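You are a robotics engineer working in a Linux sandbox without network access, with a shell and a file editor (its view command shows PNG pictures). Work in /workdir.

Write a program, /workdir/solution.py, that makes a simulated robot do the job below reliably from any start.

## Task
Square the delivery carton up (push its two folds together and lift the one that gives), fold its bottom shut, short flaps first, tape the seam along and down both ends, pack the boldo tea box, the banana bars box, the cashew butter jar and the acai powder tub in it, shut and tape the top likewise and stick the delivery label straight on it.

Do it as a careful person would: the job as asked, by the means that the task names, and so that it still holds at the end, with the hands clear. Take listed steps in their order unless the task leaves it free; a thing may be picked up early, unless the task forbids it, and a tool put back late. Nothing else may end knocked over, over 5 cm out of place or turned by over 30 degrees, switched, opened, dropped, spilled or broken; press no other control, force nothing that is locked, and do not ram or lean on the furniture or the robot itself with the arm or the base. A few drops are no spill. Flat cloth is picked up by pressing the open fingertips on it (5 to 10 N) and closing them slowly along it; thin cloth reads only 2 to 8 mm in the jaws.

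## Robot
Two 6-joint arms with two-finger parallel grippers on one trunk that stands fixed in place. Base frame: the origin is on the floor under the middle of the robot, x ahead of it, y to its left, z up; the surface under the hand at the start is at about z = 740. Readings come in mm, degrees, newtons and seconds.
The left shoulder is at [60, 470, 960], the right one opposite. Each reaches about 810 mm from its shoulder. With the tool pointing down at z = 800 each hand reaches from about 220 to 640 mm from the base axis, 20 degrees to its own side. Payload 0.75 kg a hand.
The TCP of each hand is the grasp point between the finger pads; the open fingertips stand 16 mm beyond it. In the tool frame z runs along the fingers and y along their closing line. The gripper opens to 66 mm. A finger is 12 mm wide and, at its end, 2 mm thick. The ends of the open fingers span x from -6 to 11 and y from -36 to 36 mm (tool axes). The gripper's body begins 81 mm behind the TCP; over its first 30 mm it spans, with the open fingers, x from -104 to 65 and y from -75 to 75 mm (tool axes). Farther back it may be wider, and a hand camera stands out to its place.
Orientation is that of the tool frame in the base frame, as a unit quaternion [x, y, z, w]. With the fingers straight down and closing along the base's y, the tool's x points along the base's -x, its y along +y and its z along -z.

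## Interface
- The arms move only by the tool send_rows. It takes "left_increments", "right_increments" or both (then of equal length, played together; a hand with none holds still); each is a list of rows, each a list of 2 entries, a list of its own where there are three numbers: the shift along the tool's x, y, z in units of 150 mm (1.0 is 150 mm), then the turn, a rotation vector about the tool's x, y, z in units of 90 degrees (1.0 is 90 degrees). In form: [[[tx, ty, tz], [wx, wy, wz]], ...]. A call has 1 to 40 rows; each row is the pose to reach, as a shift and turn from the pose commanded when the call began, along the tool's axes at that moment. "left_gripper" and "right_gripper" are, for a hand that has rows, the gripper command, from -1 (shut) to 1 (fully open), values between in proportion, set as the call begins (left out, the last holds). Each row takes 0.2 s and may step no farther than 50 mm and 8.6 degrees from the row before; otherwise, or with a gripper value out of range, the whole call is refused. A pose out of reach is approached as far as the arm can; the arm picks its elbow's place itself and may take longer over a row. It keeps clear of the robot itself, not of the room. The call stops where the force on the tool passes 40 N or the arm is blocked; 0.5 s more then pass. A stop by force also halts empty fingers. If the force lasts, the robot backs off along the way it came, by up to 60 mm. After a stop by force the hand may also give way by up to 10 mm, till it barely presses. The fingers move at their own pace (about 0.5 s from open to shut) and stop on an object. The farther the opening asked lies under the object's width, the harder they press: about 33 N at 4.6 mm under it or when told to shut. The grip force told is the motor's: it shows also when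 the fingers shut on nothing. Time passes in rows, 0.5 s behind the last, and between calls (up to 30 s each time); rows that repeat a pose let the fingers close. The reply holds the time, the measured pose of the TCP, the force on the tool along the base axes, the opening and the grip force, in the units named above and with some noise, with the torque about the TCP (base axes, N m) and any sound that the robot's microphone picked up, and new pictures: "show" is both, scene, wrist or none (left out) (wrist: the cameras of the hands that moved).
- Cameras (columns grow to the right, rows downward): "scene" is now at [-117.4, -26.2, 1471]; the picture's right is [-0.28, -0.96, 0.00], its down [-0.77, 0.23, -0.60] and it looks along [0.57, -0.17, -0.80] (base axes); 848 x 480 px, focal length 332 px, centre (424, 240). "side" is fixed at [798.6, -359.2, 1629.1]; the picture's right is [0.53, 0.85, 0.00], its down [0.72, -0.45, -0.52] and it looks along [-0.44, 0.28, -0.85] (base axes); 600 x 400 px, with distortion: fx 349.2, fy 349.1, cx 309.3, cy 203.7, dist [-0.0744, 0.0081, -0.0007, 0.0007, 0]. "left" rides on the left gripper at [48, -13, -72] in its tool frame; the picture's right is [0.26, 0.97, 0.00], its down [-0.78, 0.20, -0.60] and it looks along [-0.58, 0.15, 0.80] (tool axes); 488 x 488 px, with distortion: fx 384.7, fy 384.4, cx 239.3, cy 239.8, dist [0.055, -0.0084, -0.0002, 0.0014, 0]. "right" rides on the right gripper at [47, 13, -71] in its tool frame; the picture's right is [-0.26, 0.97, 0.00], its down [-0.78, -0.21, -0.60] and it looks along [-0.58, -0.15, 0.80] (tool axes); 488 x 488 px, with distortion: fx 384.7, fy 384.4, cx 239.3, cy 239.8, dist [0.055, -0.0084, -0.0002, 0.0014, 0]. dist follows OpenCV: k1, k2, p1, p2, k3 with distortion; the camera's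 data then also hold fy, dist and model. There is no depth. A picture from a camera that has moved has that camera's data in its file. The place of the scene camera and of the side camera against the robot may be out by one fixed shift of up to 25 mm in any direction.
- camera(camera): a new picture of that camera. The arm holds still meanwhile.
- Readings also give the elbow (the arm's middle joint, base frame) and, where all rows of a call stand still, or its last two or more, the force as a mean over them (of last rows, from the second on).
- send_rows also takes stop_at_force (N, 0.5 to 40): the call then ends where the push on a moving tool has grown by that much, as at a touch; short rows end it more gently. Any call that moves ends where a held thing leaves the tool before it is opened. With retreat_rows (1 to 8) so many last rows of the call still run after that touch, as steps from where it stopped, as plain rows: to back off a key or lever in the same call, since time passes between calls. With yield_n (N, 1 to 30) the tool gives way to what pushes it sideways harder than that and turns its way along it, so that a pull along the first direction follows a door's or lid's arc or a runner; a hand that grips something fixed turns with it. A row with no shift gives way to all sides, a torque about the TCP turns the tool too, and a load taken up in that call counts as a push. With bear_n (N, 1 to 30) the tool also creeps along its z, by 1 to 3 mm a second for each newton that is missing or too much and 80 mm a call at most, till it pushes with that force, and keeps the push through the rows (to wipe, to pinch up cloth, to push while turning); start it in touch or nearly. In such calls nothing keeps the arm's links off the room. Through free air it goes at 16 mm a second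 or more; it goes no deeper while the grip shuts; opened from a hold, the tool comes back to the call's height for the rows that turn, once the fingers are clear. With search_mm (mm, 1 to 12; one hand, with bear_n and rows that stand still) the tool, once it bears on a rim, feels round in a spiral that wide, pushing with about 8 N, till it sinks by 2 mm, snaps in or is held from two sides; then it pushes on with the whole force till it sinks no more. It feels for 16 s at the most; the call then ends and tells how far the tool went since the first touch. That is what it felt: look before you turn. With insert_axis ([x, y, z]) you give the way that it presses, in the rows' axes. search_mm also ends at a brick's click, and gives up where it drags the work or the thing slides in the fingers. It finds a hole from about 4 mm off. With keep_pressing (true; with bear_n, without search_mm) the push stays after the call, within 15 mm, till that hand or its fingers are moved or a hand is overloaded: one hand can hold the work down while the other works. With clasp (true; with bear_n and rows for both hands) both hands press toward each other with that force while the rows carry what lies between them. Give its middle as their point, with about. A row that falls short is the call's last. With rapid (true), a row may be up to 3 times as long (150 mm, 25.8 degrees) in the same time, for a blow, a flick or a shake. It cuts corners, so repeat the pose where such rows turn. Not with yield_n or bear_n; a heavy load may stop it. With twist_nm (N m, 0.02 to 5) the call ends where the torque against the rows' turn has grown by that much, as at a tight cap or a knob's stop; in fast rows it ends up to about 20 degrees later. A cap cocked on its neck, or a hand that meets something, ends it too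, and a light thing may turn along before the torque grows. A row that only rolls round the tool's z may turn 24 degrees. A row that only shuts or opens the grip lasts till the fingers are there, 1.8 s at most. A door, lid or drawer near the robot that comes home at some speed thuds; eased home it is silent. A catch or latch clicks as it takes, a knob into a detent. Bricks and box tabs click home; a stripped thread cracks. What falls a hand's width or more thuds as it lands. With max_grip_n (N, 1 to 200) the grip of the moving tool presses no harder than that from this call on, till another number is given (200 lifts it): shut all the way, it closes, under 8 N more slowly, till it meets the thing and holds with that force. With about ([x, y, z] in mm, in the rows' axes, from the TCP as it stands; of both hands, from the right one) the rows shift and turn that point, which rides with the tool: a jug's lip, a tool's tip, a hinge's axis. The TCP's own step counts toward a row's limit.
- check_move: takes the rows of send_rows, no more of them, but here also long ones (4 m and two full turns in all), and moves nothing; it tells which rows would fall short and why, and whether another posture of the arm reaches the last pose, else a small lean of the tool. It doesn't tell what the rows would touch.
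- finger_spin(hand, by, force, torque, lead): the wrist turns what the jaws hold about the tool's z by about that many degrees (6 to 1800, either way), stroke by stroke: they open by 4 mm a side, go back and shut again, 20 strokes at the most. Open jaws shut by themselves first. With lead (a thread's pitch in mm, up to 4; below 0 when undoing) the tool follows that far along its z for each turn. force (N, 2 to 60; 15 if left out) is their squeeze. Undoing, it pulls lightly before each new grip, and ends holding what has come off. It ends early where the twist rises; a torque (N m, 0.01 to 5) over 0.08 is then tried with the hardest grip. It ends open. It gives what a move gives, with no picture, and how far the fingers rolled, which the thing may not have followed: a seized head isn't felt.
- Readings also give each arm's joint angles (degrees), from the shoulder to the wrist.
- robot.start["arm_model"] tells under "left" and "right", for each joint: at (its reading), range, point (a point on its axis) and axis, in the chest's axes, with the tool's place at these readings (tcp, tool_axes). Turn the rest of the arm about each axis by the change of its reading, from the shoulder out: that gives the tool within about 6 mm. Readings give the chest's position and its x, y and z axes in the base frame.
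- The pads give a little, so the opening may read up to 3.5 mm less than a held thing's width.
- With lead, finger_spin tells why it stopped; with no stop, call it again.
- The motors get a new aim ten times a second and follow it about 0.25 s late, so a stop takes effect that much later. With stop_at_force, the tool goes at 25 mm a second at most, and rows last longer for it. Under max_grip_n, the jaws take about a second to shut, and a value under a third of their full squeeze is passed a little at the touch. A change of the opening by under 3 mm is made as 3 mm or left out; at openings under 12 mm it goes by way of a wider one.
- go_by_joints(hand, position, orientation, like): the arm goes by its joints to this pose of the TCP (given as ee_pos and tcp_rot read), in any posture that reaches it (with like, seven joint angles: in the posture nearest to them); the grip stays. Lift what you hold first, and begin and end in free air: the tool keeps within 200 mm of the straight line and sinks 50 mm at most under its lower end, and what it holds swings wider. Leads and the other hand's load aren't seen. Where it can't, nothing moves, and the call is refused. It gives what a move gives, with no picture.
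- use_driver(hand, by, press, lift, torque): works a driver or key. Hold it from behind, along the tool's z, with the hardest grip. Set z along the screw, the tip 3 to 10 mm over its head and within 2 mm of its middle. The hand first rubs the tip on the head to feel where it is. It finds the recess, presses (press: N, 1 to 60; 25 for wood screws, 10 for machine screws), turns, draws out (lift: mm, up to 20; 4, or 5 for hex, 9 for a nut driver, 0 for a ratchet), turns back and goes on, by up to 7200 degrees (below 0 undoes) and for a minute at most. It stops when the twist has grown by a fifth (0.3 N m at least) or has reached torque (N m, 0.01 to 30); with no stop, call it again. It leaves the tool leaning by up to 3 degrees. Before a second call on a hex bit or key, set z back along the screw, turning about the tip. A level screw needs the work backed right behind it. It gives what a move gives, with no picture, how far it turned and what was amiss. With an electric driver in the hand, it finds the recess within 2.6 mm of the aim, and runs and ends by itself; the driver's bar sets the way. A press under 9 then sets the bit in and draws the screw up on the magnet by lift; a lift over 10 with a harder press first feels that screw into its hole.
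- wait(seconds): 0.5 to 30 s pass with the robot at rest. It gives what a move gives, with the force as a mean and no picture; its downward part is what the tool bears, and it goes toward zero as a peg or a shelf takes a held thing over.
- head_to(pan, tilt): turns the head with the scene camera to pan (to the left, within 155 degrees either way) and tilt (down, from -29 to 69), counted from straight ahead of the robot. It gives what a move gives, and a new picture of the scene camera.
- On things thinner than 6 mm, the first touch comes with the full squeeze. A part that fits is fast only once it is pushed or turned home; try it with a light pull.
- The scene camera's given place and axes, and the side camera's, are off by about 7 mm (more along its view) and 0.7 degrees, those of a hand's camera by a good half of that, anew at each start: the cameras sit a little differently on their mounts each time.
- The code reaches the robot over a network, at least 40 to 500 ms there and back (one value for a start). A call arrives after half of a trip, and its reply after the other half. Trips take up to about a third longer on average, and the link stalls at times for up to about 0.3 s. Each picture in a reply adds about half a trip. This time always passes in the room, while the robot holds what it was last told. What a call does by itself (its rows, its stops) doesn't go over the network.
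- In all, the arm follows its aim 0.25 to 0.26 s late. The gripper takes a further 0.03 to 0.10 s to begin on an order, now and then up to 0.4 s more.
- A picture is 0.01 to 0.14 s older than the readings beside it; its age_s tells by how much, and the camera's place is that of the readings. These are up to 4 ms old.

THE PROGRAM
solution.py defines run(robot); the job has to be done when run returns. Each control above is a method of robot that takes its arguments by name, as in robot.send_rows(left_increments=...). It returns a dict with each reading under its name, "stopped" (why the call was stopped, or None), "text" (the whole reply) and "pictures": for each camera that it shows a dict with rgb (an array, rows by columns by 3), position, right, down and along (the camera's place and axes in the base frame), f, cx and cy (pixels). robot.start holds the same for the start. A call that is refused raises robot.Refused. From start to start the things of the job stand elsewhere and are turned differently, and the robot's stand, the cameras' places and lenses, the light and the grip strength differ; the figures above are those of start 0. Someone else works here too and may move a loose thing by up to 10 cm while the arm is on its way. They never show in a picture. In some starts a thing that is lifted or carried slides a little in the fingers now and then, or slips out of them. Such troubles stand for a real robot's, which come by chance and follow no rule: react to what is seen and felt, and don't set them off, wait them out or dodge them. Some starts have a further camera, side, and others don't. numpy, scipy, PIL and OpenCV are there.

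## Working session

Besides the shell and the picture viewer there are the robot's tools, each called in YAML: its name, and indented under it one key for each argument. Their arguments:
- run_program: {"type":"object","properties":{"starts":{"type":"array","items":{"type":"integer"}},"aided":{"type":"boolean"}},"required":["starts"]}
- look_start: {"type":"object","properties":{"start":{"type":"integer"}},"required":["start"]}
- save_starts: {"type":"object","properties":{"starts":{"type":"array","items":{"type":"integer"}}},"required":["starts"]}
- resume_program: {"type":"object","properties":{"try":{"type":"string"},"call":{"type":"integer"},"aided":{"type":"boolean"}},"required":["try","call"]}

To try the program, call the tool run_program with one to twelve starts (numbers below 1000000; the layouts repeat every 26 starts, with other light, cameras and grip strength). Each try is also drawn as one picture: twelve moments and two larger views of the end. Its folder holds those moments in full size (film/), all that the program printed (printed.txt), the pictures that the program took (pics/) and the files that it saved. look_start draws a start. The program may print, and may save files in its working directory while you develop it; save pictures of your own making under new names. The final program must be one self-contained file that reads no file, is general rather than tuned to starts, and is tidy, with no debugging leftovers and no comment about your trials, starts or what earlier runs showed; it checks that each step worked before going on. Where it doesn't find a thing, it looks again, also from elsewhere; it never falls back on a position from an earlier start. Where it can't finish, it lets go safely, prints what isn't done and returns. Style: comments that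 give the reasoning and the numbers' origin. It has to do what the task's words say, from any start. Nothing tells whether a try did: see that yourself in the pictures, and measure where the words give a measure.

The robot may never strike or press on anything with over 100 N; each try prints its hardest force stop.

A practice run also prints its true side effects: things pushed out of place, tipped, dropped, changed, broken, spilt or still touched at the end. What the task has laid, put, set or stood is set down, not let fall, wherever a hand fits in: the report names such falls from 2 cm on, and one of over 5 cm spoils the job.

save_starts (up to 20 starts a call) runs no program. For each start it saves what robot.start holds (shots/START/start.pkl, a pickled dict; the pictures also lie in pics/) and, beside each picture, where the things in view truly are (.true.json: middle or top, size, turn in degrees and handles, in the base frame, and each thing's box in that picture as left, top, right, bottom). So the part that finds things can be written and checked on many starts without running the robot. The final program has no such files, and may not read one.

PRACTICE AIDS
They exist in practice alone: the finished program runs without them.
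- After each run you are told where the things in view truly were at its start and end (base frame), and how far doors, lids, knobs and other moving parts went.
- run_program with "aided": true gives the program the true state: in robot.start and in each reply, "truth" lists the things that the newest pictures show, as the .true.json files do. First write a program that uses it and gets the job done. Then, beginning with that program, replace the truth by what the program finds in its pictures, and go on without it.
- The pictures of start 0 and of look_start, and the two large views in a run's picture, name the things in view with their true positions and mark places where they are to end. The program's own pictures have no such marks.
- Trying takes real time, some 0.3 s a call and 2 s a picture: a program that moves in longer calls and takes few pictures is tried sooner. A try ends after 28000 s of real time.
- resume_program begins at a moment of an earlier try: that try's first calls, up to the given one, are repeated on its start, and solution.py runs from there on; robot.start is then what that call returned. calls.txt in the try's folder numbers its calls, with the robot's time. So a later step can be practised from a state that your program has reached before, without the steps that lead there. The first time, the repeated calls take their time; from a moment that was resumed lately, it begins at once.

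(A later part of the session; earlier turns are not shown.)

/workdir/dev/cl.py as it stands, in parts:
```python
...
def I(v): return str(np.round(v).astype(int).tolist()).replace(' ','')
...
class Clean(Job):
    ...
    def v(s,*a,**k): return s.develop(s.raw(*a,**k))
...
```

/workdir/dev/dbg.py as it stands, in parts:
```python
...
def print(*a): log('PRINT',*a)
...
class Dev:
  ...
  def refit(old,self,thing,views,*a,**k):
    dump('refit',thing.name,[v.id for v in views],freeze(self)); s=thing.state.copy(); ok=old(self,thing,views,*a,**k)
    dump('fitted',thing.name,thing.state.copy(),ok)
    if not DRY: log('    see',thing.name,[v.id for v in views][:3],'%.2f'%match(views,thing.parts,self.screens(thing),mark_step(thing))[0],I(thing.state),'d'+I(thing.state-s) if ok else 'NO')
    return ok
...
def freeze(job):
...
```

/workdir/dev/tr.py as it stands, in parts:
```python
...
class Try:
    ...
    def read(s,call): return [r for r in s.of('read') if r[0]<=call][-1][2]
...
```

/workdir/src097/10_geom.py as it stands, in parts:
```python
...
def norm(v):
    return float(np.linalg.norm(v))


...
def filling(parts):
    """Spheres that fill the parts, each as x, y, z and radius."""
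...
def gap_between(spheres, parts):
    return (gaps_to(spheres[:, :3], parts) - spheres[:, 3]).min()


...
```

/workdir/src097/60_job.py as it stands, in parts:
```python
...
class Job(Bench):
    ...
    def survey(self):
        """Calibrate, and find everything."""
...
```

run_program:
  starts: [129,130,131,132,133,134,135,136,137,138,139,154]

```text
start 129: the program ran to its end; ended at 1378 s after 697 calls; force stops 0; side effects: none; picture: runs/098_start129/film.png
truly, at the start (base frame, mm): delivery carton middle [489.0, -153.0, 742.0], turned -84.0 degrees; boldo tea box middle [334.0, 48.0, 770.0], turned -92.0 degrees; delivery carton inside top [445.0, -158.0, 818.0], turned -84.0 degrees; banana bars box middle [496.0, 71.0, 761.0], turned 30.0 degrees; cashew butter jar middle [376.0, 285.0, 773.0], turned 108.0 degrees; acai powder tub middle [542.0, 207.0, 777.0], turned 168.0 degrees; delivery label middle [670.0, 129.0, 815.0], turned -73.0 degrees; delivery carton left bottom flap middle [401.0, -127.0, 748.0], turned to 0.0 degrees (shut 90.0, open 0.0); delivery carton front bottom flap middle [401.0, -162.0, 742.0], turned to 0.0 degrees (shut 90.0, open 0.0); delivery carton back bottom flap middle [416.0, -311.0, 751.0], turned to 0.0 degrees (shut 90.0, open 0.0); delivery carton left wall middle [486.0, -119.0, 748.0], turned to 2.0 degrees (shut 90.0, open 0.0); delivery carton back wall middle [504.0, -303.0, 751.0], turned to 178.0 degrees (shut 90.0, open 0.0); delivery carton right wall middle [508.0, -338.0, 744.0], turned to 2.0 degrees (shut 90.0, open 0.0); delivery carton left top flap middle [570.0, -110.0, 748.0], turned to 0.0 degrees (shut 90.0, open 0.0); delivery carton front top flap middle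 [578.0, -145.0, 742.0], turned to 0.0 degrees (shut 90.0, open 0.0)
truly, at the end (base frame, mm): delivery carton middle [461.0, -72.0, 792.0], turned -27.0 degrees; boldo tea box middle [376.0, -95.0, 777.0], turned -117.0 degrees; delivery carton inside top [426.0, -140.0, 748.0], turned -27.0 degrees; banana bars box middle [484.0, -150.0, 768.0], turned 64.0 degrees; cashew butter jar middle [412.0, -173.0, 776.0], turned 65.0 degrees; acai powder tub middle [448.0, -104.0, 781.0], turned 175.0 degrees; delivery label middle [436.0, -111.0, 845.0], turned -116.0 degrees
truly, parts that move: delivery carton left bottom flap turns from 90 (shut) to 0 (open) degrees: 0 at the start, 0 to 104.1 on the way, 89.7 at the end; delivery carton front bottom flap turns from 90 (shut) to 0 (open) degrees: 0 at the start, 0 to 90.4 on the way, 90 at the end; delivery carton back bottom flap turns from 90 (shut) to 0 (open) degrees: 0 at the start, -4.3 to 90.3 on the way, 90 at the end; delivery carton left wall turns from 90 (shut) to 0 (open) degrees: 2 at the start, 2 to 135 on the way, 87.5 at the end; delivery carton back wall turns from 90 (shut) to 0 (open) degrees: 178 at the start, 45 to 178 on the way, 92.5 at the end; delivery carton right wall turns from 90 (shut) to 0 (open) degrees: 2 at the start, 2 to 135 on the way, 87.5 at the end; delivery carton left top flap turns from 90 (shut) to 0 (open) degrees: 0 at the start, -0.8 to 96.4 on the way, 90 at the end; delivery carton front top flap turns from 90 (shut) to 0 (open) degrees: 0 at the start, -4.5 to 90.3 on the way, 90.3 at the end

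start 130: the program ran to its end; ended at 1292 s after 658 calls; force stops 0; side effects: none; picture: runs/098_start130/film.png
truly, at the start (base frame, mm): delivery carton middle [384.0, -190.0, 742.0], turned -92.0 degrees; boldo tea box middle [259.0, 185.0, 770.0], turned 67.0 degrees; delivery carton inside top [339.0, -188.0, 818.0], turned -92.0 degrees; banana bars box middle [415.0, 50.0, 761.0], turned -15.0 degrees; cashew butter jar middle [389.0, 217.0, 773.0], turned 52.0 degrees; acai powder tub middle [558.0, -55.0, 777.0], turned 93.0 degrees; delivery label middle [535.0, 95.0, 815.0], turned -87.0 degrees; label feeder middle [561.0, 96.0, 777.0], turned -87.0 degrees; delivery carton left bottom flap middle [300.0, -152.0, 748.0], turned to 0.0 degrees (shut 90.0, open 0.0); delivery carton front bottom flap middle [295.0, -187.0, 742.0], turned to 0.0 degrees (shut 90.0, open 0.0); delivery carton left wall middle [385.0, -154.0, 748.0], turned to 2.0 degrees (shut 90.0, open 0.0); delivery carton back bottom flap middle [290.0, -336.0, 751.0], turned to 0.0 degrees (shut 90.0, open 0.0); delivery carton left top flap middle [470.0, -157.0, 748.0], turned to 0.0 degrees (shut 90.0, open 0.0); delivery carton back wall middle [379.0, -339.0, 751.0], turned to 178.0 degrees (shut 90.0, open 0.0); delivery carton front top flap middle [472.0, -193.0, 742.0], turned to 0.0 degrees (shut 90.0, open 0.0); delivery carton right bottom flap middle [293.0, -372.0, 744.0], turned to -0.0 degrees (shut 90.0, open 0.0)
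truly, at the end (base frame, mm): delivery carton middle [469.0, -76.0, 792.0], turned -28.0 degrees; boldo tea box middle [380.0, -101.0, 777.0], turned 61.0 degrees; delivery carton inside top [433.0, -144.0, 748.0], turned -28.0 degrees; banana bars box middle [488.0, -159.0, 768.0], turned -118.0 degrees; cashew butter jar middle [418.0, -176.0, 776.0], turned -99.0 degrees; acai powder tub middle [456.0, -107.0, 781.0], turned 170.0 degrees; delivery label middle [446.0, -113.0, 845.0], turned -118.0 degrees
truly, parts that move: delivery carton left bottom flap turns from 90 (shut) to 0 (open) degrees: 0 at the start, 0 to 106.6 on the way, 89.7 at the end; delivery carton front bottom flap turns from 90 (shut) to 0 (open) degrees: 0 at the start, 0 to 90.3 on the way, 90 at the end; delivery carton left wall turns from 90 (shut) to 0 (open) degrees: 2 at the start, 2 to 135 on the way, 87.5 at the end; delivery carton back bottom flap turns from 90 (shut) to 0 (open) degrees: 0 at the start, -2.4 to 90.3 on the way, 90 at the end; delivery carton left top flap turns from 90 (shut) to 0 (open) degrees: 0 at the start, -0.4 to 98.1 on the way, 90 at the end; delivery carton back wall turns from 90 (shut) to 0 (open) degrees: 178 at the start, 45 to 178 on the way, 92.5 at the end; delivery carton front top flap turns from 90 (shut) to 0 (open) degrees: 0 at the start, -5.2 to 90.3 on the way, 90.3 at the end; delivery carton right bottom flap turns from 90 (shut) to 0 (open) degrees: -0 at the start, -0 to 101.8 on the way, 89.7 at the end

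start 131: the program ran to its end; ended at 1315 s after 730 calls; force stops 0; side effects: none; picture: runs/098_start131/film.png
truly, at the start (base frame, mm): delivery carton middle [439.0, -197.0, 742.0], turned -102.0 degrees; boldo tea box middle [357.0, -25.0, 770.0], turned 172.0 degrees; delivery carton inside top [395.0, -187.0, 818.0], turned -102.0 degrees; banana bars box middle [502.0, 0.0, 761.0], turned 114.0 degrees; cashew butter jar middle [419.0, 119.0, 773.0], turned 64.0 degrees; acai powder tub middle [509.0, 125.0, 777.0], turned -25.0 degrees; delivery label middle [618.0, 61.0, 815.0], turned -102.0 degrees; delivery carton back wall middle [407.0, -343.0, 751.0], turned to 178.0 degrees (shut 90.0, open 0.0); delivery carton back bottom flap middle [320.0, -325.0, 751.0], turned to 0.0 degrees (shut 90.0, open 0.0); delivery carton front bottom flap middle [352.0, -178.0, 742.0], turned to 0.0 degrees (shut 90.0, open 0.0); delivery carton left wall middle [447.0, -163.0, 748.0], turned to 2.0 degrees (shut 90.0, open 0.0); delivery carton left bottom flap middle [364.0, -145.0, 748.0], turned to 0.0 degrees (shut 90.0, open 0.0); delivery carton back top flap middle [494.0, -362.0, 751.0], turned to 0.0 degrees (shut 90.0, open 0.0); delivery carton front top flap middle [526.0, -216.0, 742.0], turned to 0.0 degrees (shut 90.0, open 0.0); delivery carton left top flap middle [530.0, -181.0, 748.0], turned to 0.0 degrees (shut 90.0, open 0.0); label feeder middle [643.0, 56.0, 777.0], turned -102.0 degrees
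truly, at the end (base frame, mm): delivery carton middle [470.0, -75.0, 792.0], turned -28.0 degrees; boldo tea box middle [379.0, -97.0, 777.0], turned 61.0 degrees; delivery carton inside top [434.0, -142.0, 748.0], turned -28.0 degrees; banana bars box middle [493.0, -159.0, 768.0], turned 63.0 degrees; cashew butter jar middle [415.0, -179.0, 776.0], turned -118.0 degrees; acai powder tub middle [449.0, -109.0, 781.0], turned -2.0 degrees; delivery label middle [446.0, -110.0, 845.0], turned -117.0 degrees; green tape gun middle [373.0, -581.0, 769.0], turned 2.0 degrees
truly, parts that move: delivery carton back wall turns from 90 (shut) to 0 (open) degrees: 178 at the start, 45 to 178 on the way, 92.5 at the end; delivery carton back bottom flap turns from 90 (shut) to 0 (open) degrees: 0 at the start, -3.7 to 90.3 on the way, 90 at the end; delivery carton front bottom flap turns from 90 (shut) to 0 (open) degrees: 0 at the start, 0 to 90.3 on the way, 90 at the end; delivery carton left wall turns from 90 (shut) to 0 (open) degrees: 2 at the start, 2 to 135 on the way, 87.5 at the end; delivery carton left bottom flap turns from 90 (shut) to 0 (open) degrees: 0 at the start, 0 to 105.6 on the way, 89.7 at the end; delivery carton back top flap turns from 90 (shut) to 0 (open) degrees: 0 at the start, -3.9 to 90.3 on the way, 90.2 at the end; delivery carton front top flap turns from 90 (shut) to 0 (open) degrees: 0 at the start, -4.2 to 90.3 on the way, 90.3 at the end; delivery carton left top flap turns from 90 (shut) to 0 (open) degrees: 0 at the start, 0 to 97.5 on the way, 90 at the end

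start 132: the program ran to its end; ended at 1322 s after 648 calls; force stops 0; side effects: ord gun is still touched; picture: runs/098_start132/film.png
truly, at the start (base frame, mm): delivery carton middle [515.0, -51.0, 742.0], turned -74.0 degrees; boldo tea box middle [318.0, 165.0, 770.0], turned -28.0 degrees; delivery carton inside top [473.0, -63.0, 818.0], turned -74.0 degrees; banana bars box middle [440.0, 120.0, 761.0], turned 83.0 degrees; cashew butter jar middle [306.0, 310.0, 773.0], turned 152.0 degrees; acai powder tub middle [414.0, 368.0, 777.0], turned 67.0 degrees; delivery label middle [561.0, 186.0, 815.0], turned -52.0 degrees; delivery carton left bottom flap middle [424.0, -41.0, 748.0], turned to 0.0 degrees (shut 90.0, open 0.0); delivery carton front bottom flap middle [430.0, -76.0, 742.0], turned to 0.0 degrees (shut 90.0, open 0.0); label feeder middle [582.0, 203.0, 777.0], turned -52.0 degrees; delivery carton back bottom flap middle [472.0, -220.0, 751.0], turned to 0.0 degrees (shut 90.0, open 0.0); delivery carton left wall middle [506.0, -17.0, 748.0], turned to 2.0 degrees (shut 90.0, open 0.0); delivery carton back wall middle [557.0, -195.0, 751.0], turned to 178.0 degrees (shut 90.0, open 0.0); delivery carton left top flap middle [587.0, 6.0, 748.0], turned to 0.0 degrees (shut 90.0, open 0.0); delivery carton front top flap middle [601.0, -26.0, 742.0], turned to 0.0 degrees (shut 90.0, open 0.0); delivery carton back top flap middle [642.0, -170.0, 751.0], turned to 0.0 degrees (shut 90.0, open 0.0)
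truly, at the end (base frame, mm): delivery carton middle [474.0, -82.0, 792.0], turned -29.0 degrees; boldo tea box middle [379.0, -104.0, 777.0], turned -124.0 degrees; delivery carton inside top [437.0, -149.0, 748.0], turned -29.0 degrees; banana bars box middle [493.0, -164.0, 768.0], turned 63.0 degrees; cashew butter jar middle [419.0, -179.0, 776.0], turned 116.0 degrees; acai powder tub middle [449.0, -116.0, 781.0], turned 109.0 degrees; delivery label middle [561.0, 186.0, 815.0], turned -52.0 degrees; green tape gun middle [260.0, -56.0, 1040.0], turned -30.0 degrees; delivery carton left top flap middle [373.0, -113.0, 839.0], turned to 90.0 degrees (shut 90.0, open 0.0); delivery carton left wall middle [340.0, -95.0, 792.0], turned to 89.5 degrees (shut 90.0, open 0.0); delivery carton back top flap middle [419.0, -184.0, 843.0], turned to 90.2 degrees (shut 90.0, open 0.0); delivery carton front top flap middle [456.0, -115.0, 843.0], turned to 90.3 degrees (shut 90.0, open 0.0); delivery carton left bottom flap middle [373.0, -113.0, 745.0], turned to 89.7 degrees (shut 90.0, open 0.0); delivery carton back wall middle [401.0, -217.0, 792.0], turned to 90.5 degrees (shut 90.0, open 0.0); delivery carton right top flap middle [502.0, -185.0, 839.0], turned to 90.0 degrees (shut 90.0, open 0.0); delivery carton back bottom flap middle [419.0, -184.0, 742.0], turned to 90.0 degrees (shut 90.0, open 0.0)
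truly, parts that move: delivery carton left bottom flap turns from 90 (shut) to 0 (open) degrees: 0 at the start, 0 to 102 on the way, 89.7 at the end; delivery carton front bottom flap turns from 90 (shut) to 0 (open) degrees: 0 at the start, 0 to 90.5 on the way, 90 at the end; delivery carton back bottom flap turns from 90 (shut) to 0 (open) degrees: 0 at the start, -2.9 to 90.3 on the way, 90 at the end; delivery carton left wall turns from 90 (shut) to 0 (open) degrees: 2 at the start, 2 to 135 on the way, 89.5 at the end; delivery carton back wall turns from 90 (shut) to 0 (open) degrees: 178 at the start, 45 to 178 on the way, 90.5 at the end; delivery carton left top flap turns from 90 (shut) to 0 (open) degrees: 0 at the start, 0 to 96.1 on the way, 90 at the end; delivery carton front top flap turns from 90 (shut) to 0 (open) degrees: 0 at the start, -4.8 to 90.4 on the way, 90.3 at the end; delivery carton back top flap turns from 90 (shut) to 0 (open) degrees: 0 at the start, -1 to 90.3 on the way, 90.2 at the end
Gave up, as the right hand has no room or reach for its next move. Not done: tape the top; stick the label on.

start 133: the program ran to its end; ended at 1271 s after 738 calls; force stops 0; side effects: none; picture: runs/098_start133/film.png
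truly, at the start (base frame, mm): delivery carton middle [359.0, -195.0, 742.0], turned -80.0 degrees; boldo tea box middle [349.0, 46.0, 770.0], turned -91.0 degrees; delivery carton inside top [315.0, -202.0, 818.0], turned -80.0 degrees; banana bars box middle [524.0, -2.0, 761.0], turned -13.0 degrees; cashew butter jar middle [309.0, 182.0, 773.0], turned 19.0 degrees; acai powder tub middle [392.0, 177.0, 777.0], turned -7.0 degrees; delivery label middle [555.0, 121.0, 815.0], turned -70.0 degrees; delivery carton left bottom flap middle [269.0, -175.0, 748.0], turned to 0.0 degrees (shut 90.0, open 0.0); delivery carton left wall middle [353.0, -160.0, 748.0], turned to 2.0 degrees (shut 90.0, open 0.0); delivery carton front bottom flap middle [271.0, -210.0, 742.0], turned to 0.0 degrees (shut 90.0, open 0.0); delivery carton left top flap middle [436.0, -146.0, 748.0], turned to 0.0 degrees (shut 90.0, open 0.0); delivery carton front top flap middle [446.0, -180.0, 742.0], turned to 0.0 degrees (shut 90.0, open 0.0); delivery carton back bottom flap middle [297.0, -358.0, 751.0], turned to 0.0 degrees (shut 90.0, open 0.0); delivery carton back wall middle [384.0, -342.0, 751.0], turned to 178.0 degrees (shut 90.0, open 0.0); delivery carton back top flap middle [472.0, -327.0, 751.0], turned to 0.0 degrees (shut 90.0, open 0.0); label feeder middle [580.0, 130.0, 777.0], turned -70.0 degrees
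truly, at the end (base frame, mm): delivery carton middle [472.0, -72.0, 793.0], turned -28.0 degrees; boldo tea box middle [372.0, -94.0, 777.0], turned -117.0 degrees; delivery carton inside top [436.0, -140.0, 748.0], turned -28.0 degrees; banana bars box middle [493.0, -155.0, 768.0], turned -118.0 degrees; cashew butter jar middle [422.0, -173.0, 776.0], turned 155.0 degrees; acai powder tub middle [449.0, -107.0, 781.0], turned 148.0 degrees; delivery label middle [449.0, -108.0, 845.0], turned -117.0 degrees
truly, parts that move: delivery carton left bottom flap turns from 90 (shut) to 0 (open) degrees: 0 at the start, 0 to 104.5 on the way, 89.7 at the end; delivery carton left wall turns from 90 (shut) to 0 (open) degrees: 2 at the start, 2 to 135 on the way, 87.5 at the end; delivery carton front bottom flap turns from 90 (shut) to 0 (open) degrees: 0 at the start, 0 to 90.3 on the way, 90 at the end; delivery carton left top flap turns from 90 (shut) to 0 (open) degrees: 0 at the start, 0 to 100.3 on the way, 90 at the end; delivery carton front top flap turns from 90 (shut) to 0 (open) degrees: 0 at the start, -6.1 to 90.4 on the way, 90.3 at the end; delivery carton back bottom flap turns from 90 (shut) to 0 (open) degrees: 0 at the start, -2.2 to 90.3 on the way, 90 at the end; delivery carton back wall turns from 90 (shut) to 0 (open) degrees: 178 at the start, 45 to 178 on the way, 92.5 at the end; delivery carton back top flap turns from 90 (shut) to 0 (open) degrees: 0 at the start, -0.6 to 90.3 on the way, 90.2 at the end

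start 134: the program ran to its end; ended at 1392 s after 748 calls; force stops 0; side effects: none; picture: runs/098_start134/film.png
truly, at the start (base frame, mm): delivery carton middle [342.0, -188.0, 742.0], turned -92.0 degrees; boldo tea box middle [301.0, 87.0, 770.0], turned 76.0 degrees; delivery carton inside top [297.0, -186.0, 818.0], turned -92.0 degrees; banana bars box middle [373.0, -23.0, 761.0], turned 0.0 degrees; cashew butter jar middle [477.0, -22.0, 773.0], turned -114.0 degrees; acai powder tub middle [413.0, 158.0, 777.0], turned 64.0 degrees; delivery label middle [580.0, 87.0, 815.0], turned -71.0 degrees; delivery carton left wall middle [343.0, -153.0, 748.0], turned to 2.0 degrees (shut 90.0, open 0.0); delivery carton left top flap middle [428.0, -155.0, 748.0], turned to 0.0 degrees (shut 90.0, open 0.0); delivery carton front top flap middle [431.0, -191.0, 742.0], turned to 0.0 degrees (shut 90.0, open 0.0); delivery carton left bottom flap middle [258.0, -150.0, 748.0], turned to 0.0 degrees (shut 90.0, open 0.0); delivery carton back wall middle [337.0, -338.0, 751.0], turned to 178.0 degrees (shut 90.0, open 0.0); delivery carton front bottom flap middle [253.0, -185.0, 742.0], turned to 0.0 degrees (shut 90.0, open 0.0); delivery carton back top flap middle [426.0, -340.0, 751.0], turned to 0.0 degrees (shut 90.0, open 0.0); delivery carton back bottom flap middle [248.0, -335.0, 751.0], turned to 0.0 degrees (shut 90.0, open 0.0); label feeder middle [605.0, 95.0, 777.0], turned -71.0 degrees
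truly, at the end (base frame, mm): delivery carton middle [470.0, -77.0, 792.0], turned -29.0 degrees; boldo tea box middle [379.0, -99.0, 777.0], turned 57.0 degrees; delivery carton inside top [433.0, -145.0, 748.0], turned -29.0 degrees; banana bars box middle [489.0, -163.0, 768.0], turned -119.0 degrees; cashew butter jar middle [413.0, -180.0, 776.0], turned 13.0 degrees; acai powder tub middle [447.0, -112.0, 781.0], turned 101.0 degrees; delivery label middle [444.0, -110.0, 845.0], turned -117.0 degrees; green tape gun middle [405.0, -605.0, 769.0], turned 12.0 degrees
truly, parts that move: delivery carton left wall turns from 90 (shut) to 0 (open) degrees: 2 at the start, 2 to 135 on the way, 87.6 at the end; delivery carton left top flap turns from 90 (shut) to 0 (open) degrees: 0 at the start, -0.9 to 94.6 on the way, 89.9 at the end; delivery carton front top flap turns from 90 (shut) to 0 (open) degrees: 0 at the start, -4.4 to 90.4 on the way, 90.3 at the end; delivery carton left bottom flap turns from 90 (shut) to 0 (open) degrees: 0 at the start, 0 to 106 on the way, 89.7 at the end; delivery carton back wall turns from 90 (shut) to 0 (open) degrees: 178 at the start, 45 to 178 on the way, 92.4 at the end; delivery carton front bottom flap turns from 90 (shut) to 0 (open) degrees: 0 at the start, 0 to 90.3 on the way, 90 at the end; delivery carton back top flap turns from 90 (shut) to 0 (open) degrees: 0 at the start, -0.8 to 90.3 on the way, 90.2 at the end; delivery carton back bottom flap turns from 90 (shut) to 0 (open) degrees: 0 at the start, -3.2 to 90.3 on the way, 90 at the end

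start 135: the program ran to its end; ended at 1266 s after 693 calls; force stops 0; side effects: none; picture: runs/098_start135/film.png
truly, at the start (base frame, mm): delivery carton middle [419.0, -202.0, 742.0], turned -69.0 degrees; boldo tea box middle [361.0, 120.0, 770.0], turned -33.0 degrees; delivery carton inside top [377.0, -218.0, 818.0], turned -69.0 degrees; banana bars box middle [484.0, 0.0, 761.0], turned 174.0 degrees; cashew butter jar middle [399.0, 293.0, 773.0], turned 91.0 degrees; acai powder tub middle [469.0, 193.0, 777.0], turned 145.0 degrees; delivery label middle [596.0, 134.0, 815.0], turned -77.0 degrees; delivery carton left bottom flap middle [327.0, -200.0, 748.0], turned to 0.0 degrees (shut 90.0, open 0.0); delivery carton left wall middle [407.0, -170.0, 748.0], turned to 2.0 degrees (shut 90.0, open 0.0); delivery carton front bottom flap middle [336.0, -234.0, 742.0], turned to 0.0 degrees (shut 90.0, open 0.0); delivery carton left top flap middle [486.0, -139.0, 748.0], turned to 0.0 degrees (shut 90.0, open 0.0); label feeder middle [621.0, 140.0, 777.0], turned -77.0 degrees; delivery carton front top flap middle [502.0, -171.0, 742.0], turned to 0.0 degrees (shut 90.0, open 0.0); delivery carton back bottom flap middle [389.0, -374.0, 751.0], turned to 0.0 degrees (shut 90.0, open 0.0); delivery carton back wall middle [473.0, -343.0, 751.0], turned to 178.0 degrees (shut 90.0, open 0.0); delivery carton right bottom flap middle [406.0, -406.0, 744.0], turned to -0.0 degrees (shut 90.0, open 0.0)
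truly, at the end (base frame, mm): delivery carton middle [470.0, -76.0, 792.0], turned -27.0 degrees; boldo tea box middle [379.0, -105.0, 777.0], turned 59.0 degrees; delivery carton inside top [435.0, -144.0, 748.0], turned -27.0 degrees; banana bars box middle [490.0, -158.0, 768.0], turned 64.0 degrees; cashew butter jar middle [418.0, -179.0, 776.0], turned -85.0 degrees; acai powder tub middle [453.0, -113.0, 781.0], turned -126.0 degrees; delivery label middle [446.0, -115.0, 845.0], turned -116.0 degrees
truly, parts that move: delivery carton left bottom flap turns from 90 (shut) to 0 (open) degrees: 0 at the start, 0 to 105.8 on the way, 89.7 at the end; delivery carton left wall turns from 90 (shut) to 0 (open) degrees: 2 at the start, 2 to 135 on the way, 88.4 at the end; delivery carton front bottom flap turns from 90 (shut) to 0 (open) degrees: 0 at the start, 0 to 90.4 on the way, 90 at the end; delivery carton left top flap turns from 90 (shut) to 0 (open) degrees: 0 at the start, 0 to 94.5 on the way, 90 at the end; delivery carton front top flap turns from 90 (shut) to 0 (open) degrees: 0 at the start, -4.6 to 90.3 on the way, 90.3 at the end; delivery carton back bottom flap turns from 90 (shut) to 0 (open) degrees: 0 at the start, -2.2 to 90.3 on the way, 90 at the end; delivery carton back wall turns from 90 (shut) to 0 (open) degrees: 178 at the start, 45 to 178 on the way, 91.6 at the end; delivery carton right bottom flap turns from 90 (shut) to 0 (open) degrees: -0 at the start, -0 to 100.4 on the way, 89.7 at the end

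start 136: the program ran to its end; ended at 2135 s after 1123 calls; force stops 0; side effects: none; picture: runs/098_start136/film.png
truly, at the start (base frame, mm): delivery carton middle [460.0, -285.0, 742.0], turned -119.0 degrees; boldo tea box middle [333.0, 29.0, 770.0], turned 166.0 degrees; delivery carton inside top [421.0, -263.0, 818.0], turned -119.0 degrees; banana bars box middle [427.0, -89.0, 761.0], turned 172.0 degrees; cashew butter jar middle [307.0, 166.0, 773.0], turned 167.0 degrees; acai powder tub middle [512.0, 145.0, 777.0], turned 1.0 degrees; delivery label middle [513.0, 19.0, 815.0], turned -93.0 degrees; label feeder middle [539.0, 18.0, 777.0], turned -93.0 degrees; delivery carton left bottom flap middle [403.0, -213.0, 748.0], turned to 0.0 degrees (shut 90.0, open 0.0); delivery carton front bottom flap middle [382.0, -242.0, 742.0], turned to 0.0 degrees (shut 90.0, open 0.0); delivery carton back bottom flap middle [309.0, -372.0, 751.0], turned to 0.0 degrees (shut 90.0, open 0.0); delivery carton left wall middle [477.0, -254.0, 748.0], turned to 2.0 degrees (shut 90.0, open 0.0); delivery carton back wall middle [386.0, -416.0, 751.0], turned to 178.0 degrees (shut 90.0, open 0.0); delivery carton right bottom flap middle [295.0, -405.0, 744.0], turned to -0.0 degrees (shut 90.0, open 0.0); delivery carton right wall middle [369.0, -447.0, 744.0], turned to 2.0 degrees (shut 90.0, open 0.0); delivery carton left top flap middle [551.0, -296.0, 748.0], turned to 0.0 degrees (shut 90.0, open 0.0)
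truly, at the end (base frame, mm): delivery carton middle [462.0, -75.0, 792.0], turned -28.0 degrees; boldo tea box middle [371.0, -98.0, 777.0], turned 58.0 degrees; delivery carton inside top [426.0, -143.0, 748.0], turned -28.0 degrees; banana bars box middle [484.0, -158.0, 768.0], turned 63.0 degrees; cashew butter jar middle [407.0, -180.0, 776.0], turned 30.0 degrees; acai powder tub middle [442.0, -107.0, 781.0], turned 49.0 degrees; delivery label middle [436.0, -112.0, 845.0], turned -116.0 degrees
truly, parts that move: delivery carton left bottom flap turns from 90 (shut) to 0 (open) degrees: 0 at the start, 0 to 105.2 on the way, 89.7 at the end; delivery carton front bottom flap turns from 90 (shut) to 0 (open) degrees: 0 at the start, 0 to 90.3 on the way, 90 at the end; delivery carton back bottom flap turns from 90 (shut) to 0 (open) degrees: 0 at the start, -2.2 to 90.3 on the way, 90 at the end; delivery carton left wall turns from 90 (shut) to 0 (open) degrees: 2 at the start, 2 to 135 on the way, 87.7 at the end; delivery carton back wall turns from 90 (shut) to 0 (open) degrees: 178 at the start, 45 to 178 on the way, 92.3 at the end; delivery carton right bottom flap turns from 90 (shut) to 0 (open) degrees: -0 at the start, -1.2 to 100.6 on the way, 89.7 at the end; delivery carton right wall turns from 90 (shut) to 0 (open) degrees: 2 at the start, 2 to 135 on the way, 87.7 at the end; delivery carton left top flap turns from 90 (shut) to 0 (open) degrees: 0 at the start, 0 to 99.1 on the way, 90 at the end

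start 137: the program ran to its end; ended at 1409 s after 787 calls; force stops 0; side effects: none; picture: runs/098_start137/film.png
truly, at the start (base frame, mm): delivery carton middle [438.0, -309.0, 742.0], turned -110.0 degrees; boldo tea box middle [347.0, -28.0, 770.0], turned -78.0 degrees; delivery carton inside top [396.0, -294.0, 818.0], turned -110.0 degrees; banana bars box middle [447.0, -5.0, 761.0], turned 104.0 degrees; cashew butter jar middle [470.0, 106.0, 773.0], turned -88.0 degrees; acai powder tub middle [427.0, 206.0, 777.0], turned -84.0 degrees; delivery label middle [602.0, -29.0, 815.0], turned -64.0 degrees; delivery carton left wall middle [450.0, -276.0, 748.0], turned to 2.0 degrees (shut 90.0, open 0.0); delivery carton back wall middle [386.0, -450.0, 751.0], turned to 178.0 degrees (shut 90.0, open 0.0); delivery carton front top flap middle [521.0, -340.0, 742.0], turned to 0.0 degrees (shut 90.0, open 0.0); delivery carton left top flap middle [529.0, -306.0, 748.0], turned to 0.0 degrees (shut 90.0, open 0.0); delivery carton back top flap middle [469.0, -481.0, 751.0], turned to 0.0 degrees (shut 90.0, open 0.0); delivery carton left bottom flap middle [370.0, -247.0, 748.0], turned to 0.0 degrees (shut 90.0, open 0.0); delivery carton front bottom flap middle [354.0, -279.0, 742.0], turned to 0.0 degrees (shut 90.0, open 0.0); delivery carton back bottom flap middle [302.0, -419.0, 751.0], turned to 0.0 degrees (shut 90.0, open 0.0); label feeder middle [626.0, -18.0, 777.0], turned -64.0 degrees
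truly, at the end (base frame, mm): delivery carton middle [465.0, -98.0, 792.0], turned -28.0 degrees; boldo tea box middle [374.0, -128.0, 777.0], turned -123.0 degrees; delivery carton inside top [430.0, -166.0, 748.0], turned -28.0 degrees; banana bars box middle [487.0, -181.0, 768.0], turned 62.0 degrees; cashew butter jar middle [410.0, -199.0, 776.0], turned 95.0 degrees; acai powder tub middle [445.0, -132.0, 781.0], turned 6.0 degrees; delivery label middle [442.0, -135.0, 845.0], turned -116.0 degrees; delivery carton back top flap middle [417.0, -203.0, 843.0], turned to 90.2 degrees (shut 90.0, open 0.0)
truly, parts that move: delivery carton left wall turns from 90 (shut) to 0 (open) degrees: 2 at the start, 2 to 135 on the way, 87.5 at the end; delivery carton back wall turns from 90 (shut) to 0 (open) degrees: 178 at the start, 45 to 178 on the way, 92.5 at the end; delivery carton front top flap turns from 90 (shut) to 0 (open) degrees: 0 at the start, -4.4 to 90.4 on the way, 90.2 at the end; delivery carton left top flap turns from 90 (shut) to 0 (open) degrees: 0 at the start, -0.7 to 96.4 on the way, 89.9 at the end; delivery carton back top flap turns from 90 (shut) to 0 (open) degrees: 0 at the start, -1 to 90.3 on the way, 90.2 at the end; delivery carton left bottom flap turns from 90 (shut) to 0 (open) degrees: 0 at the start, 0 to 106.8 on the way, 89.7 at the end; delivery carton front bottom flap turns from 90 (shut) to 0 (open) degrees: 0 at the start, 0 to 90.3 on the way, 90 at the end; delivery carton back bottom flap turns from 90 (shut) to 0 (open) degrees: 0 at the start, -2.7 to 90.3 on the way, 90 at the end

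start 138: the program ran to its end; ended at 1417 s after 725 calls; force stops 0; side effects: none; picture: runs/098_start138/film.png
truly, at the start (base frame, mm): delivery carton middle [481.0, -144.0, 742.0], turned -74.0 degrees; boldo tea box middle [329.0, 47.0, 770.0], turned -66.0 degrees; delivery carton inside top [438.0, -156.0, 818.0], turned -74.0 degrees; banana bars box middle [461.0, 230.0, 761.0], turned -167.0 degrees; cashew butter jar middle [445.0, 87.0, 773.0], turned 72.0 degrees; acai powder tub middle [329.0, 262.0, 777.0], turned 134.0 degrees; delivery label middle [643.0, 153.0, 815.0], turned -75.0 degrees; delivery carton left bottom flap middle [390.0, -134.0, 748.0], turned to 0.0 degrees (shut 90.0, open 0.0); delivery carton front bottom flap middle [396.0, -169.0, 742.0], turned to 0.0 degrees (shut 90.0, open 0.0); delivery carton left wall middle [471.0, -111.0, 748.0], turned to 2.0 degrees (shut 90.0, open 0.0); delivery carton back bottom flap middle [437.0, -313.0, 751.0], turned to 0.0 degrees (shut 90.0, open 0.0); delivery carton left top flap middle [553.0, -87.0, 748.0], turned to 0.0 degrees (shut 90.0, open 0.0); delivery carton front top flap middle [567.0, -120.0, 742.0], turned to 0.0 degrees (shut 90.0, open 0.0); delivery carton back wall middle [522.0, -288.0, 751.0], turned to 178.0 degrees (shut 90.0, open 0.0); delivery carton right wall middle [532.0, -322.0, 744.0], turned to 2.0 degrees (shut 90.0, open 0.0); delivery carton back top flap middle [607.0, -264.0, 751.0], turned to 0.0 degrees (shut 90.0, open 0.0)
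truly, at the end (base frame, mm): boldo tea box middle [367.0, -89.0, 777.0], turned -117.0 degrees; delivery carton inside top [432.0, -141.0, 748.0], turned -28.0 degrees; banana bars box middle [495.0, -160.0, 768.0], turned 59.0 degrees; cashew butter jar middle [413.0, -175.0, 776.0], turned -26.0 degrees; acai powder tub middle [444.0, -113.0, 770.0], turned -30.0 degrees; delivery label middle [437.0, -106.0, 845.0], turned -117.0 degrees
truly, parts that move: delivery carton left bottom flap turns from 90 (shut) to 0 (open) degrees: 0 at the start, 0 to 104.2 on the way, 89.7 at the end; delivery carton front bottom flap turns from 90 (shut) to 0 (open) degrees: 0 at the start, 0 to 90.3 on the way, 90 at the end; delivery carton left wall turns from 90 (shut) to 0 (open) degrees: 2 at the start, 2 to 135 on the way, 88.1 at the end; delivery carton back bottom flap turns from 90 (shut) to 0 (open) degrees: 0 at the start, -2.4 to 90.3 on the way, 90 at the end; delivery carton left top flap turns from 90 (shut) to 0 (open) degrees: 0 at the start, -0.3 to 99.2 on the way, 90 at the end; delivery carton front top flap turns from 90 (shut) to 0 (open) degrees: 0 at the start, -6.2 to 90.3 on the way, 90.3 at the end; delivery carton back wall turns from 90 (shut) to 0 (open) degrees: 178 at the start, 45 to 178 on the way, 91.9 at the end; delivery carton right wall turns from 90 (shut) to 0 (open) degrees: 2 at the start, 2 to 135 on the way, 88.1 at the end

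start 139: the program ran to its end; ended at 1323 s after 723 calls; force stops 0; side effects: none; picture: runs/098_start139/film.png
truly, at the start (base frame, mm): delivery carton middle [510.0, -129.0, 742.0], turned -101.0 degrees; boldo tea box middle [404.0, 315.0, 770.0], turned -38.0 degrees; delivery carton inside top [466.0, -121.0, 818.0], turned -101.0 degrees; banana bars box middle [444.0, 167.0, 761.0], turned 180.0 degrees; cashew butter jar middle [488.0, 85.0, 773.0], turned 94.0 degrees; acai powder tub middle [361.0, 38.0, 777.0], turned -105.0 degrees; delivery label middle [685.0, 147.0, 815.0], turned -89.0 degrees; delivery carton left bottom flap middle [433.0, -79.0, 748.0], turned to 0.0 degrees (shut 90.0, open 0.0); delivery carton front bottom flap middle [422.0, -112.0, 742.0], turned to 0.0 degrees (shut 90.0, open 0.0); delivery carton back bottom flap middle [394.0, -260.0, 751.0], turned to 0.0 degrees (shut 90.0, open 0.0); delivery carton left wall middle [516.0, -94.0, 748.0], turned to 2.0 degrees (shut 90.0, open 0.0); delivery carton back wall middle [482.0, -276.0, 751.0], turned to 178.0 degrees (shut 90.0, open 0.0)
truly, at the end (base frame, mm): delivery carton middle [475.0, -77.0, 792.0], turned -27.0 degrees; boldo tea box middle [382.0, -103.0, 777.0], turned -120.0 degrees; delivery carton inside top [439.0, -145.0, 748.0], turned -27.0 degrees; banana bars box middle [495.0, -160.0, 768.0], turned 64.0 degrees; cashew butter jar middle [419.0, -181.0, 776.0], turned -3.0 degrees; acai powder tub middle [453.0, -113.0, 781.0], turned -8.0 degrees; delivery label middle [449.0, -113.0, 845.0], turned -117.0 degrees
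truly, parts that move: delivery carton left bottom flap turns from 90 (shut) to 0 (open) degrees: 0 at the start, 0 to 105 on the way, 89.7 at the end; delivery carton front bottom flap turns from 90 (shut) to 0 (open) degrees: 0 at the start, 0 to 90.4 on the way, 90 at the end; delivery carton back bottom flap turns from 90 (shut) to 0 (open) degrees: 0 at the start, -3.4 to 90.3 on the way, 90 at the end; delivery carton left wall turns from 90 (shut) to 0 (open) degrees: 2 at the start, 2 to 135 on the way, 88.4 at the end; delivery carton back wall turns from 90 (shut) to 0 (open) degrees: 178 at the start, 45 to 178 on the way, 91.6 at the end; delivery carton left top flap turns from 90 (shut) to 0 (open) degrees: 0 at the start, 0 to 96.1 on the way, 89.9 at the end; delivery carton front top flap turns from 90 (shut) to 0 (open) degrees: 0 at the start, -0.7 to 90.3 on the way, 90.2 at the end; delivery carton back top flap turns from 90 (shut) to 0 (open) degrees: 0 at the start, -1.4 to 90.3 on the way, 90.2 at the end

start 154: the program ran to its end; ended at 1229 s after 716 calls; force stops 0; side effects: none; picture: runs/098_start154/film.png
truly, at the start (base frame, mm): delivery carton middle [500.0, -167.0, 742.0], turned -73.0 degrees; boldo tea box middle [330.0, 75.0, 770.0], turned -78.0 degrees; delivery carton inside top [457.0, -180.0, 818.0], turned -73.0 degrees; banana bars box middle [471.0, 68.0, 761.0], turned 70.0 degrees; cashew butter jar middle [319.0, 217.0, 773.0], turned -141.0 degrees; acai powder tub middle [472.0, 245.0, 777.0], turned 63.0 degrees; delivery label middle [614.0, 172.0, 815.0], turned -79.0 degrees; delivery carton left bottom flap middle [409.0, -158.0, 748.0], turned to 0.0 degrees (shut 90.0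, open 0.0); delivery carton front bottom flap middle [415.0, -193.0, 742.0], turned to 0.0 degrees (shut 90.0, open 0.0); delivery carton left wall middle [490.0, -133.0, 748.0], turned to 2.0 degrees (shut 90.0, open 0.0); delivery carton left top flap middle [571.0, -108.0, 748.0], turned to 0.0 degrees (shut 90.0, open 0.0); delivery carton back bottom flap middle [460.0, -336.0, 751.0], turned to 0.0 degrees (shut 90.0, open 0.0); delivery carton front top flap middle [585.0, -141.0, 742.0], turned to 0.0 degrees (shut 90.0, open 0.0); delivery carton back wall middle [544.0, -310.0, 751.0], turned to 178.0 degrees (shut 90.0, open 0.0)
truly, at the end (base frame, mm): delivery carton middle [466.0, -79.0, 792.0], turned -28.0 degrees; boldo tea box middle [374.0, -103.0, 777.0], turned 58.0 degrees; delivery carton inside top [430.0, -146.0, 748.0], turned -28.0 degrees; banana bars box middle [488.0, -163.0, 768.0], turned 62.0 degrees; cashew butter jar middle [408.0, -181.0, 776.0], turned 63.0 degrees; acai powder tub middle [444.0, -113.0, 781.0], turned 118.0 degrees; delivery label middle [444.0, -112.0, 845.0], turned -118.0 degrees
truly, parts that move: delivery carton left bottom flap turns from 90 (shut) to 0 (open) degrees: 0 at the start, 0 to 105 on the way, 89.7 at the end; delivery carton front bottom flap turns from 90 (shut) to 0 (open) degrees: 0 at the start, 0 to 90.3 on the way, 90 at the end; delivery carton left wall turns from 90 (shut) to 0 (open) degrees: 2 at the start, 2 to 135 on the way, 87.5 at the end; delivery carton left top flap turns from 90 (shut) to 0 (open) degrees: 0 at the start, 0 to 97.7 on the way, 90 at the end; delivery carton back bottom flap turns from 90 (shut) to 0 (open) degrees: 0 at the start, -3.3 to 90.3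 on the way, 90 at the end; delivery carton front top flap turns from 90 (shut) to 0 (open) degrees: 0 at the start, -4.1 to 90.3 on the way, 90.3 at the end; delivery carton back wall turns from 90 (shut) to 0 (open) degrees: 178 at the start, 45 to 178 on the way, 92.5 at the end; delivery carton back top flap turns from 90 (shut) to 0 (open) degrees: 0 at the start, -1 to 90.3 on the way, 90.2 at the end
```

```bash
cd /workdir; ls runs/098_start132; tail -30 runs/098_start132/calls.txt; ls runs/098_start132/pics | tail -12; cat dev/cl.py
```

```text
calls.txt
film
film.png
pics
printed.txt
solution.py
619 1254.0 s send_rows
620 1255.6 s send_rows
621 1261.0 s send_rows
622 1264.2 s send_rows
623 1266.4 s send_rows
624 1270.1 s send_rows
625 1270.4 s camera
626 1273.6 s send_rows
627 1275.0 s go_by_joints
628 1278.5 s send_rows
629 1280.1 s send_rows
630 1280.4 s camera
631 1283.5 s send_rows
632 1284.8 s send_rows
633 1285.8 s send_rows
634 1287.2 s send_rows
635 1288.8 s send_rows
636 1289.9 s send_rows
637 1291.4 s send_rows
638 1292.9 s send_rows
639 1295.5 s send_rows
640 1296.9 s send_rows
641 1301.8 s send_rows
642 1304.6 s wait
643 1307.5 s wait
644 1310.3 s wait
645 1313.1 s wait
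646 1315.9 s wait
647 1318.7 s wait
648 1321.5 s wait
631_scene.json
631_scene.png
632_right.json
632_right.png
636_right.json
636_right.png
643_scene.json
643_scene.png
657_scene.json
657_scene.png
662_scene.json
662_scene.png
"""rebuilding what a clean try saw"""
from pv import *
def I(v): return str(np.round(v).astype(int).tolist()).replace(' ','')
PARK=vec(0,-25,95,0,60,0)
class Clean(Job):
    def __init__(s,name,n):
        s.d='/workdir/runs/%s_start%d/pics/'%(name,n)
        class F: start=pickle.load(open('/workdir/shots/%d/start.pkl'%n,'rb'))
        Job.__init__(s,F); s.files=sorted((os.path.basename(f)[:-4] for f in glob.glob(s.d+'*.png') if '000_' not in f),key=lambda f:int(f.split('_')[0])); s.k=1
        for h,a in s.arms.items(): a.q=PARK.copy()
    def pic(s,f):
        c=json.load(open(s.d+f+'.json')); c['rgb']=cv2.imread(s.d+f+'.png')[:,:,::-1].copy(); return c
    def q_of(s,f,bend):
        h=f.split('_')[1]; cam=lambda c:View(h,c,None).given
        return posture(h,compose(cam(s.pic(f)),compose(inverse(cam(s.robot.start['pictures'][h])),pose_in(s.robot.start,h))),bend)
    def raw(s,f,bend=1,o=45,**q):
        h=f.split('_')[1]; Q={k:PARK for k in HANDS}; Q.update(q)
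        if h in HANDS and h not in q: Q[h]=s.q_of(f,bend)
        return View(h,s.pic(f),Q,{k:o for k in HANDS})
    def v(s,*a,**k): return s.develop(s.raw(*a,**k))
    def shoot(s,cam):
        f=s.files[s.k]; s.k+=1; assert f.endswith(cam),(f,cam)
        return s.raw(f,getattr(s,'bend',1),66)
    def travel(s,*w): s.bend=w[0].start[4]
    def park(s,*a): pass
    def take_charge(s,h): pass
    def call(s,*a,**k): pass
def show(ims,n=4): cv2.imwrite('/workdir/v/a.png',grid(ims,min(n,len(ims))))
```

View /workdir/runs/098_start132/film.png

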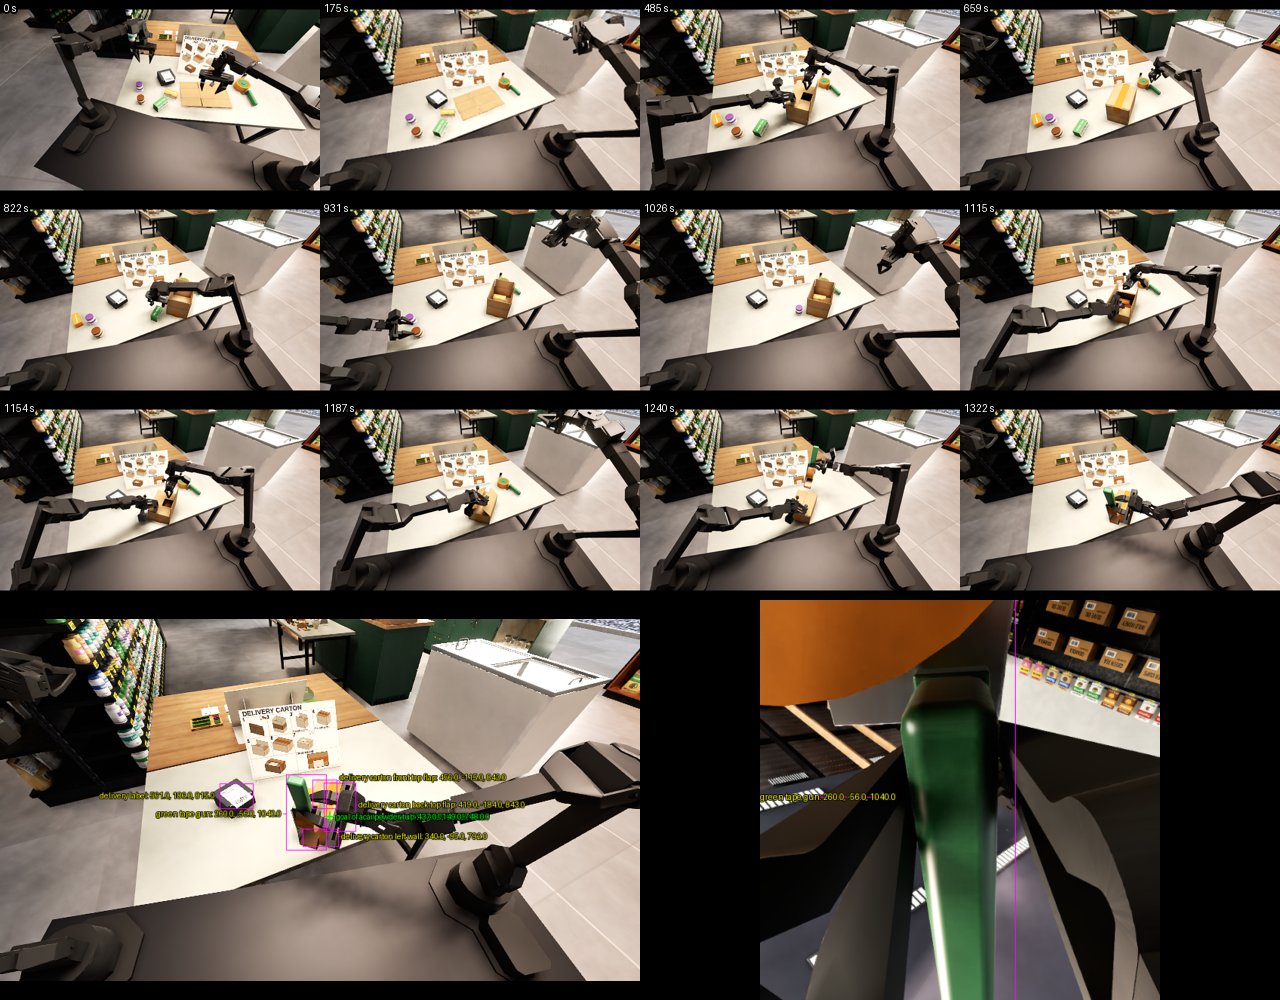

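save_starts:
  starts: [132,136,138]

```text
shots/132: start.pkl, pics/000_scene.true.json, pics/000_right.true.json, pics/000_left.true.json, pics/000_side.true.json
shots/136: start.pkl, pics/000_scene.true.json, pics/000_right.true.json, pics/000_left.true.json, pics/000_side.true.json
shots/138: start.pkl, pics/000_scene.true.json, pics/000_right.true.json, pics/000_left.true.json, pics/000_side.true.json
```

```bash
cd /workdir/dev && cat > x13.py <<'E'
from cl import *
j=Clean('098',132); j.survey(); print(j.k,j.files[j.k-1],[ (t.name,I(t.state)) for t in j.things],j.top)
print(j.files[-22:])
print('gap gun-leaflet',gap_between(filling(j.gun.parts),j.leaflet.parts))
j.things=[j.leaflet,j.gun,j.feeder]
for f in j.files[j.k:]:
    if f.endswith('scene'):
        s=j.gun.state.copy(); v=j.v(f); sc=j.refit(j.gun,[v])
        if sc and norm(s-j.gun.state)>2: print(f,round(sc,2),I(j.gun.state),round(gap_between(filling(j.gun.parts),j.leaflet.parts)))
import io
exec(open('/workdir/dev/dbg.py').read().split('def freeze')[1].split('def trace_back')[0].join(['import io\ndef freeze','']))
del j.files; open('/tmp/j132.pkl','wb').write(freeze(j))
E
timeout 500 python3 x13.py
```

```text
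29 114_scene [('leaflet', '[724,-73,733,7]'), ('label feeder', '[573,202,736,39]'), ('boldo tea box', '[311,164,736,-28]'), ('banana bars box', '[433,120,736,84]'), ('cashew butter jar', '[294,307,733,0]'), ('acai powder tub', '[405,368,736,0]'), ('carton', '[510,-50,736,-73,2]'), ('tape gun', '[625,-447,763,17,0]')] 735.6727935088899
['555_scene', '562_scene', '569_scene', '570_left', '571_right', '579_scene', '583_scene', '588_scene', '596_scene', '603_scene', '614_scene', '615_scene', '619_scene', '620_left', '626_scene', '627_scene', '631_scene', '632_right', '636_right', '643_scene', '657_scene', '662_scene']
gap gun-leaflet 76.14913069576177
```

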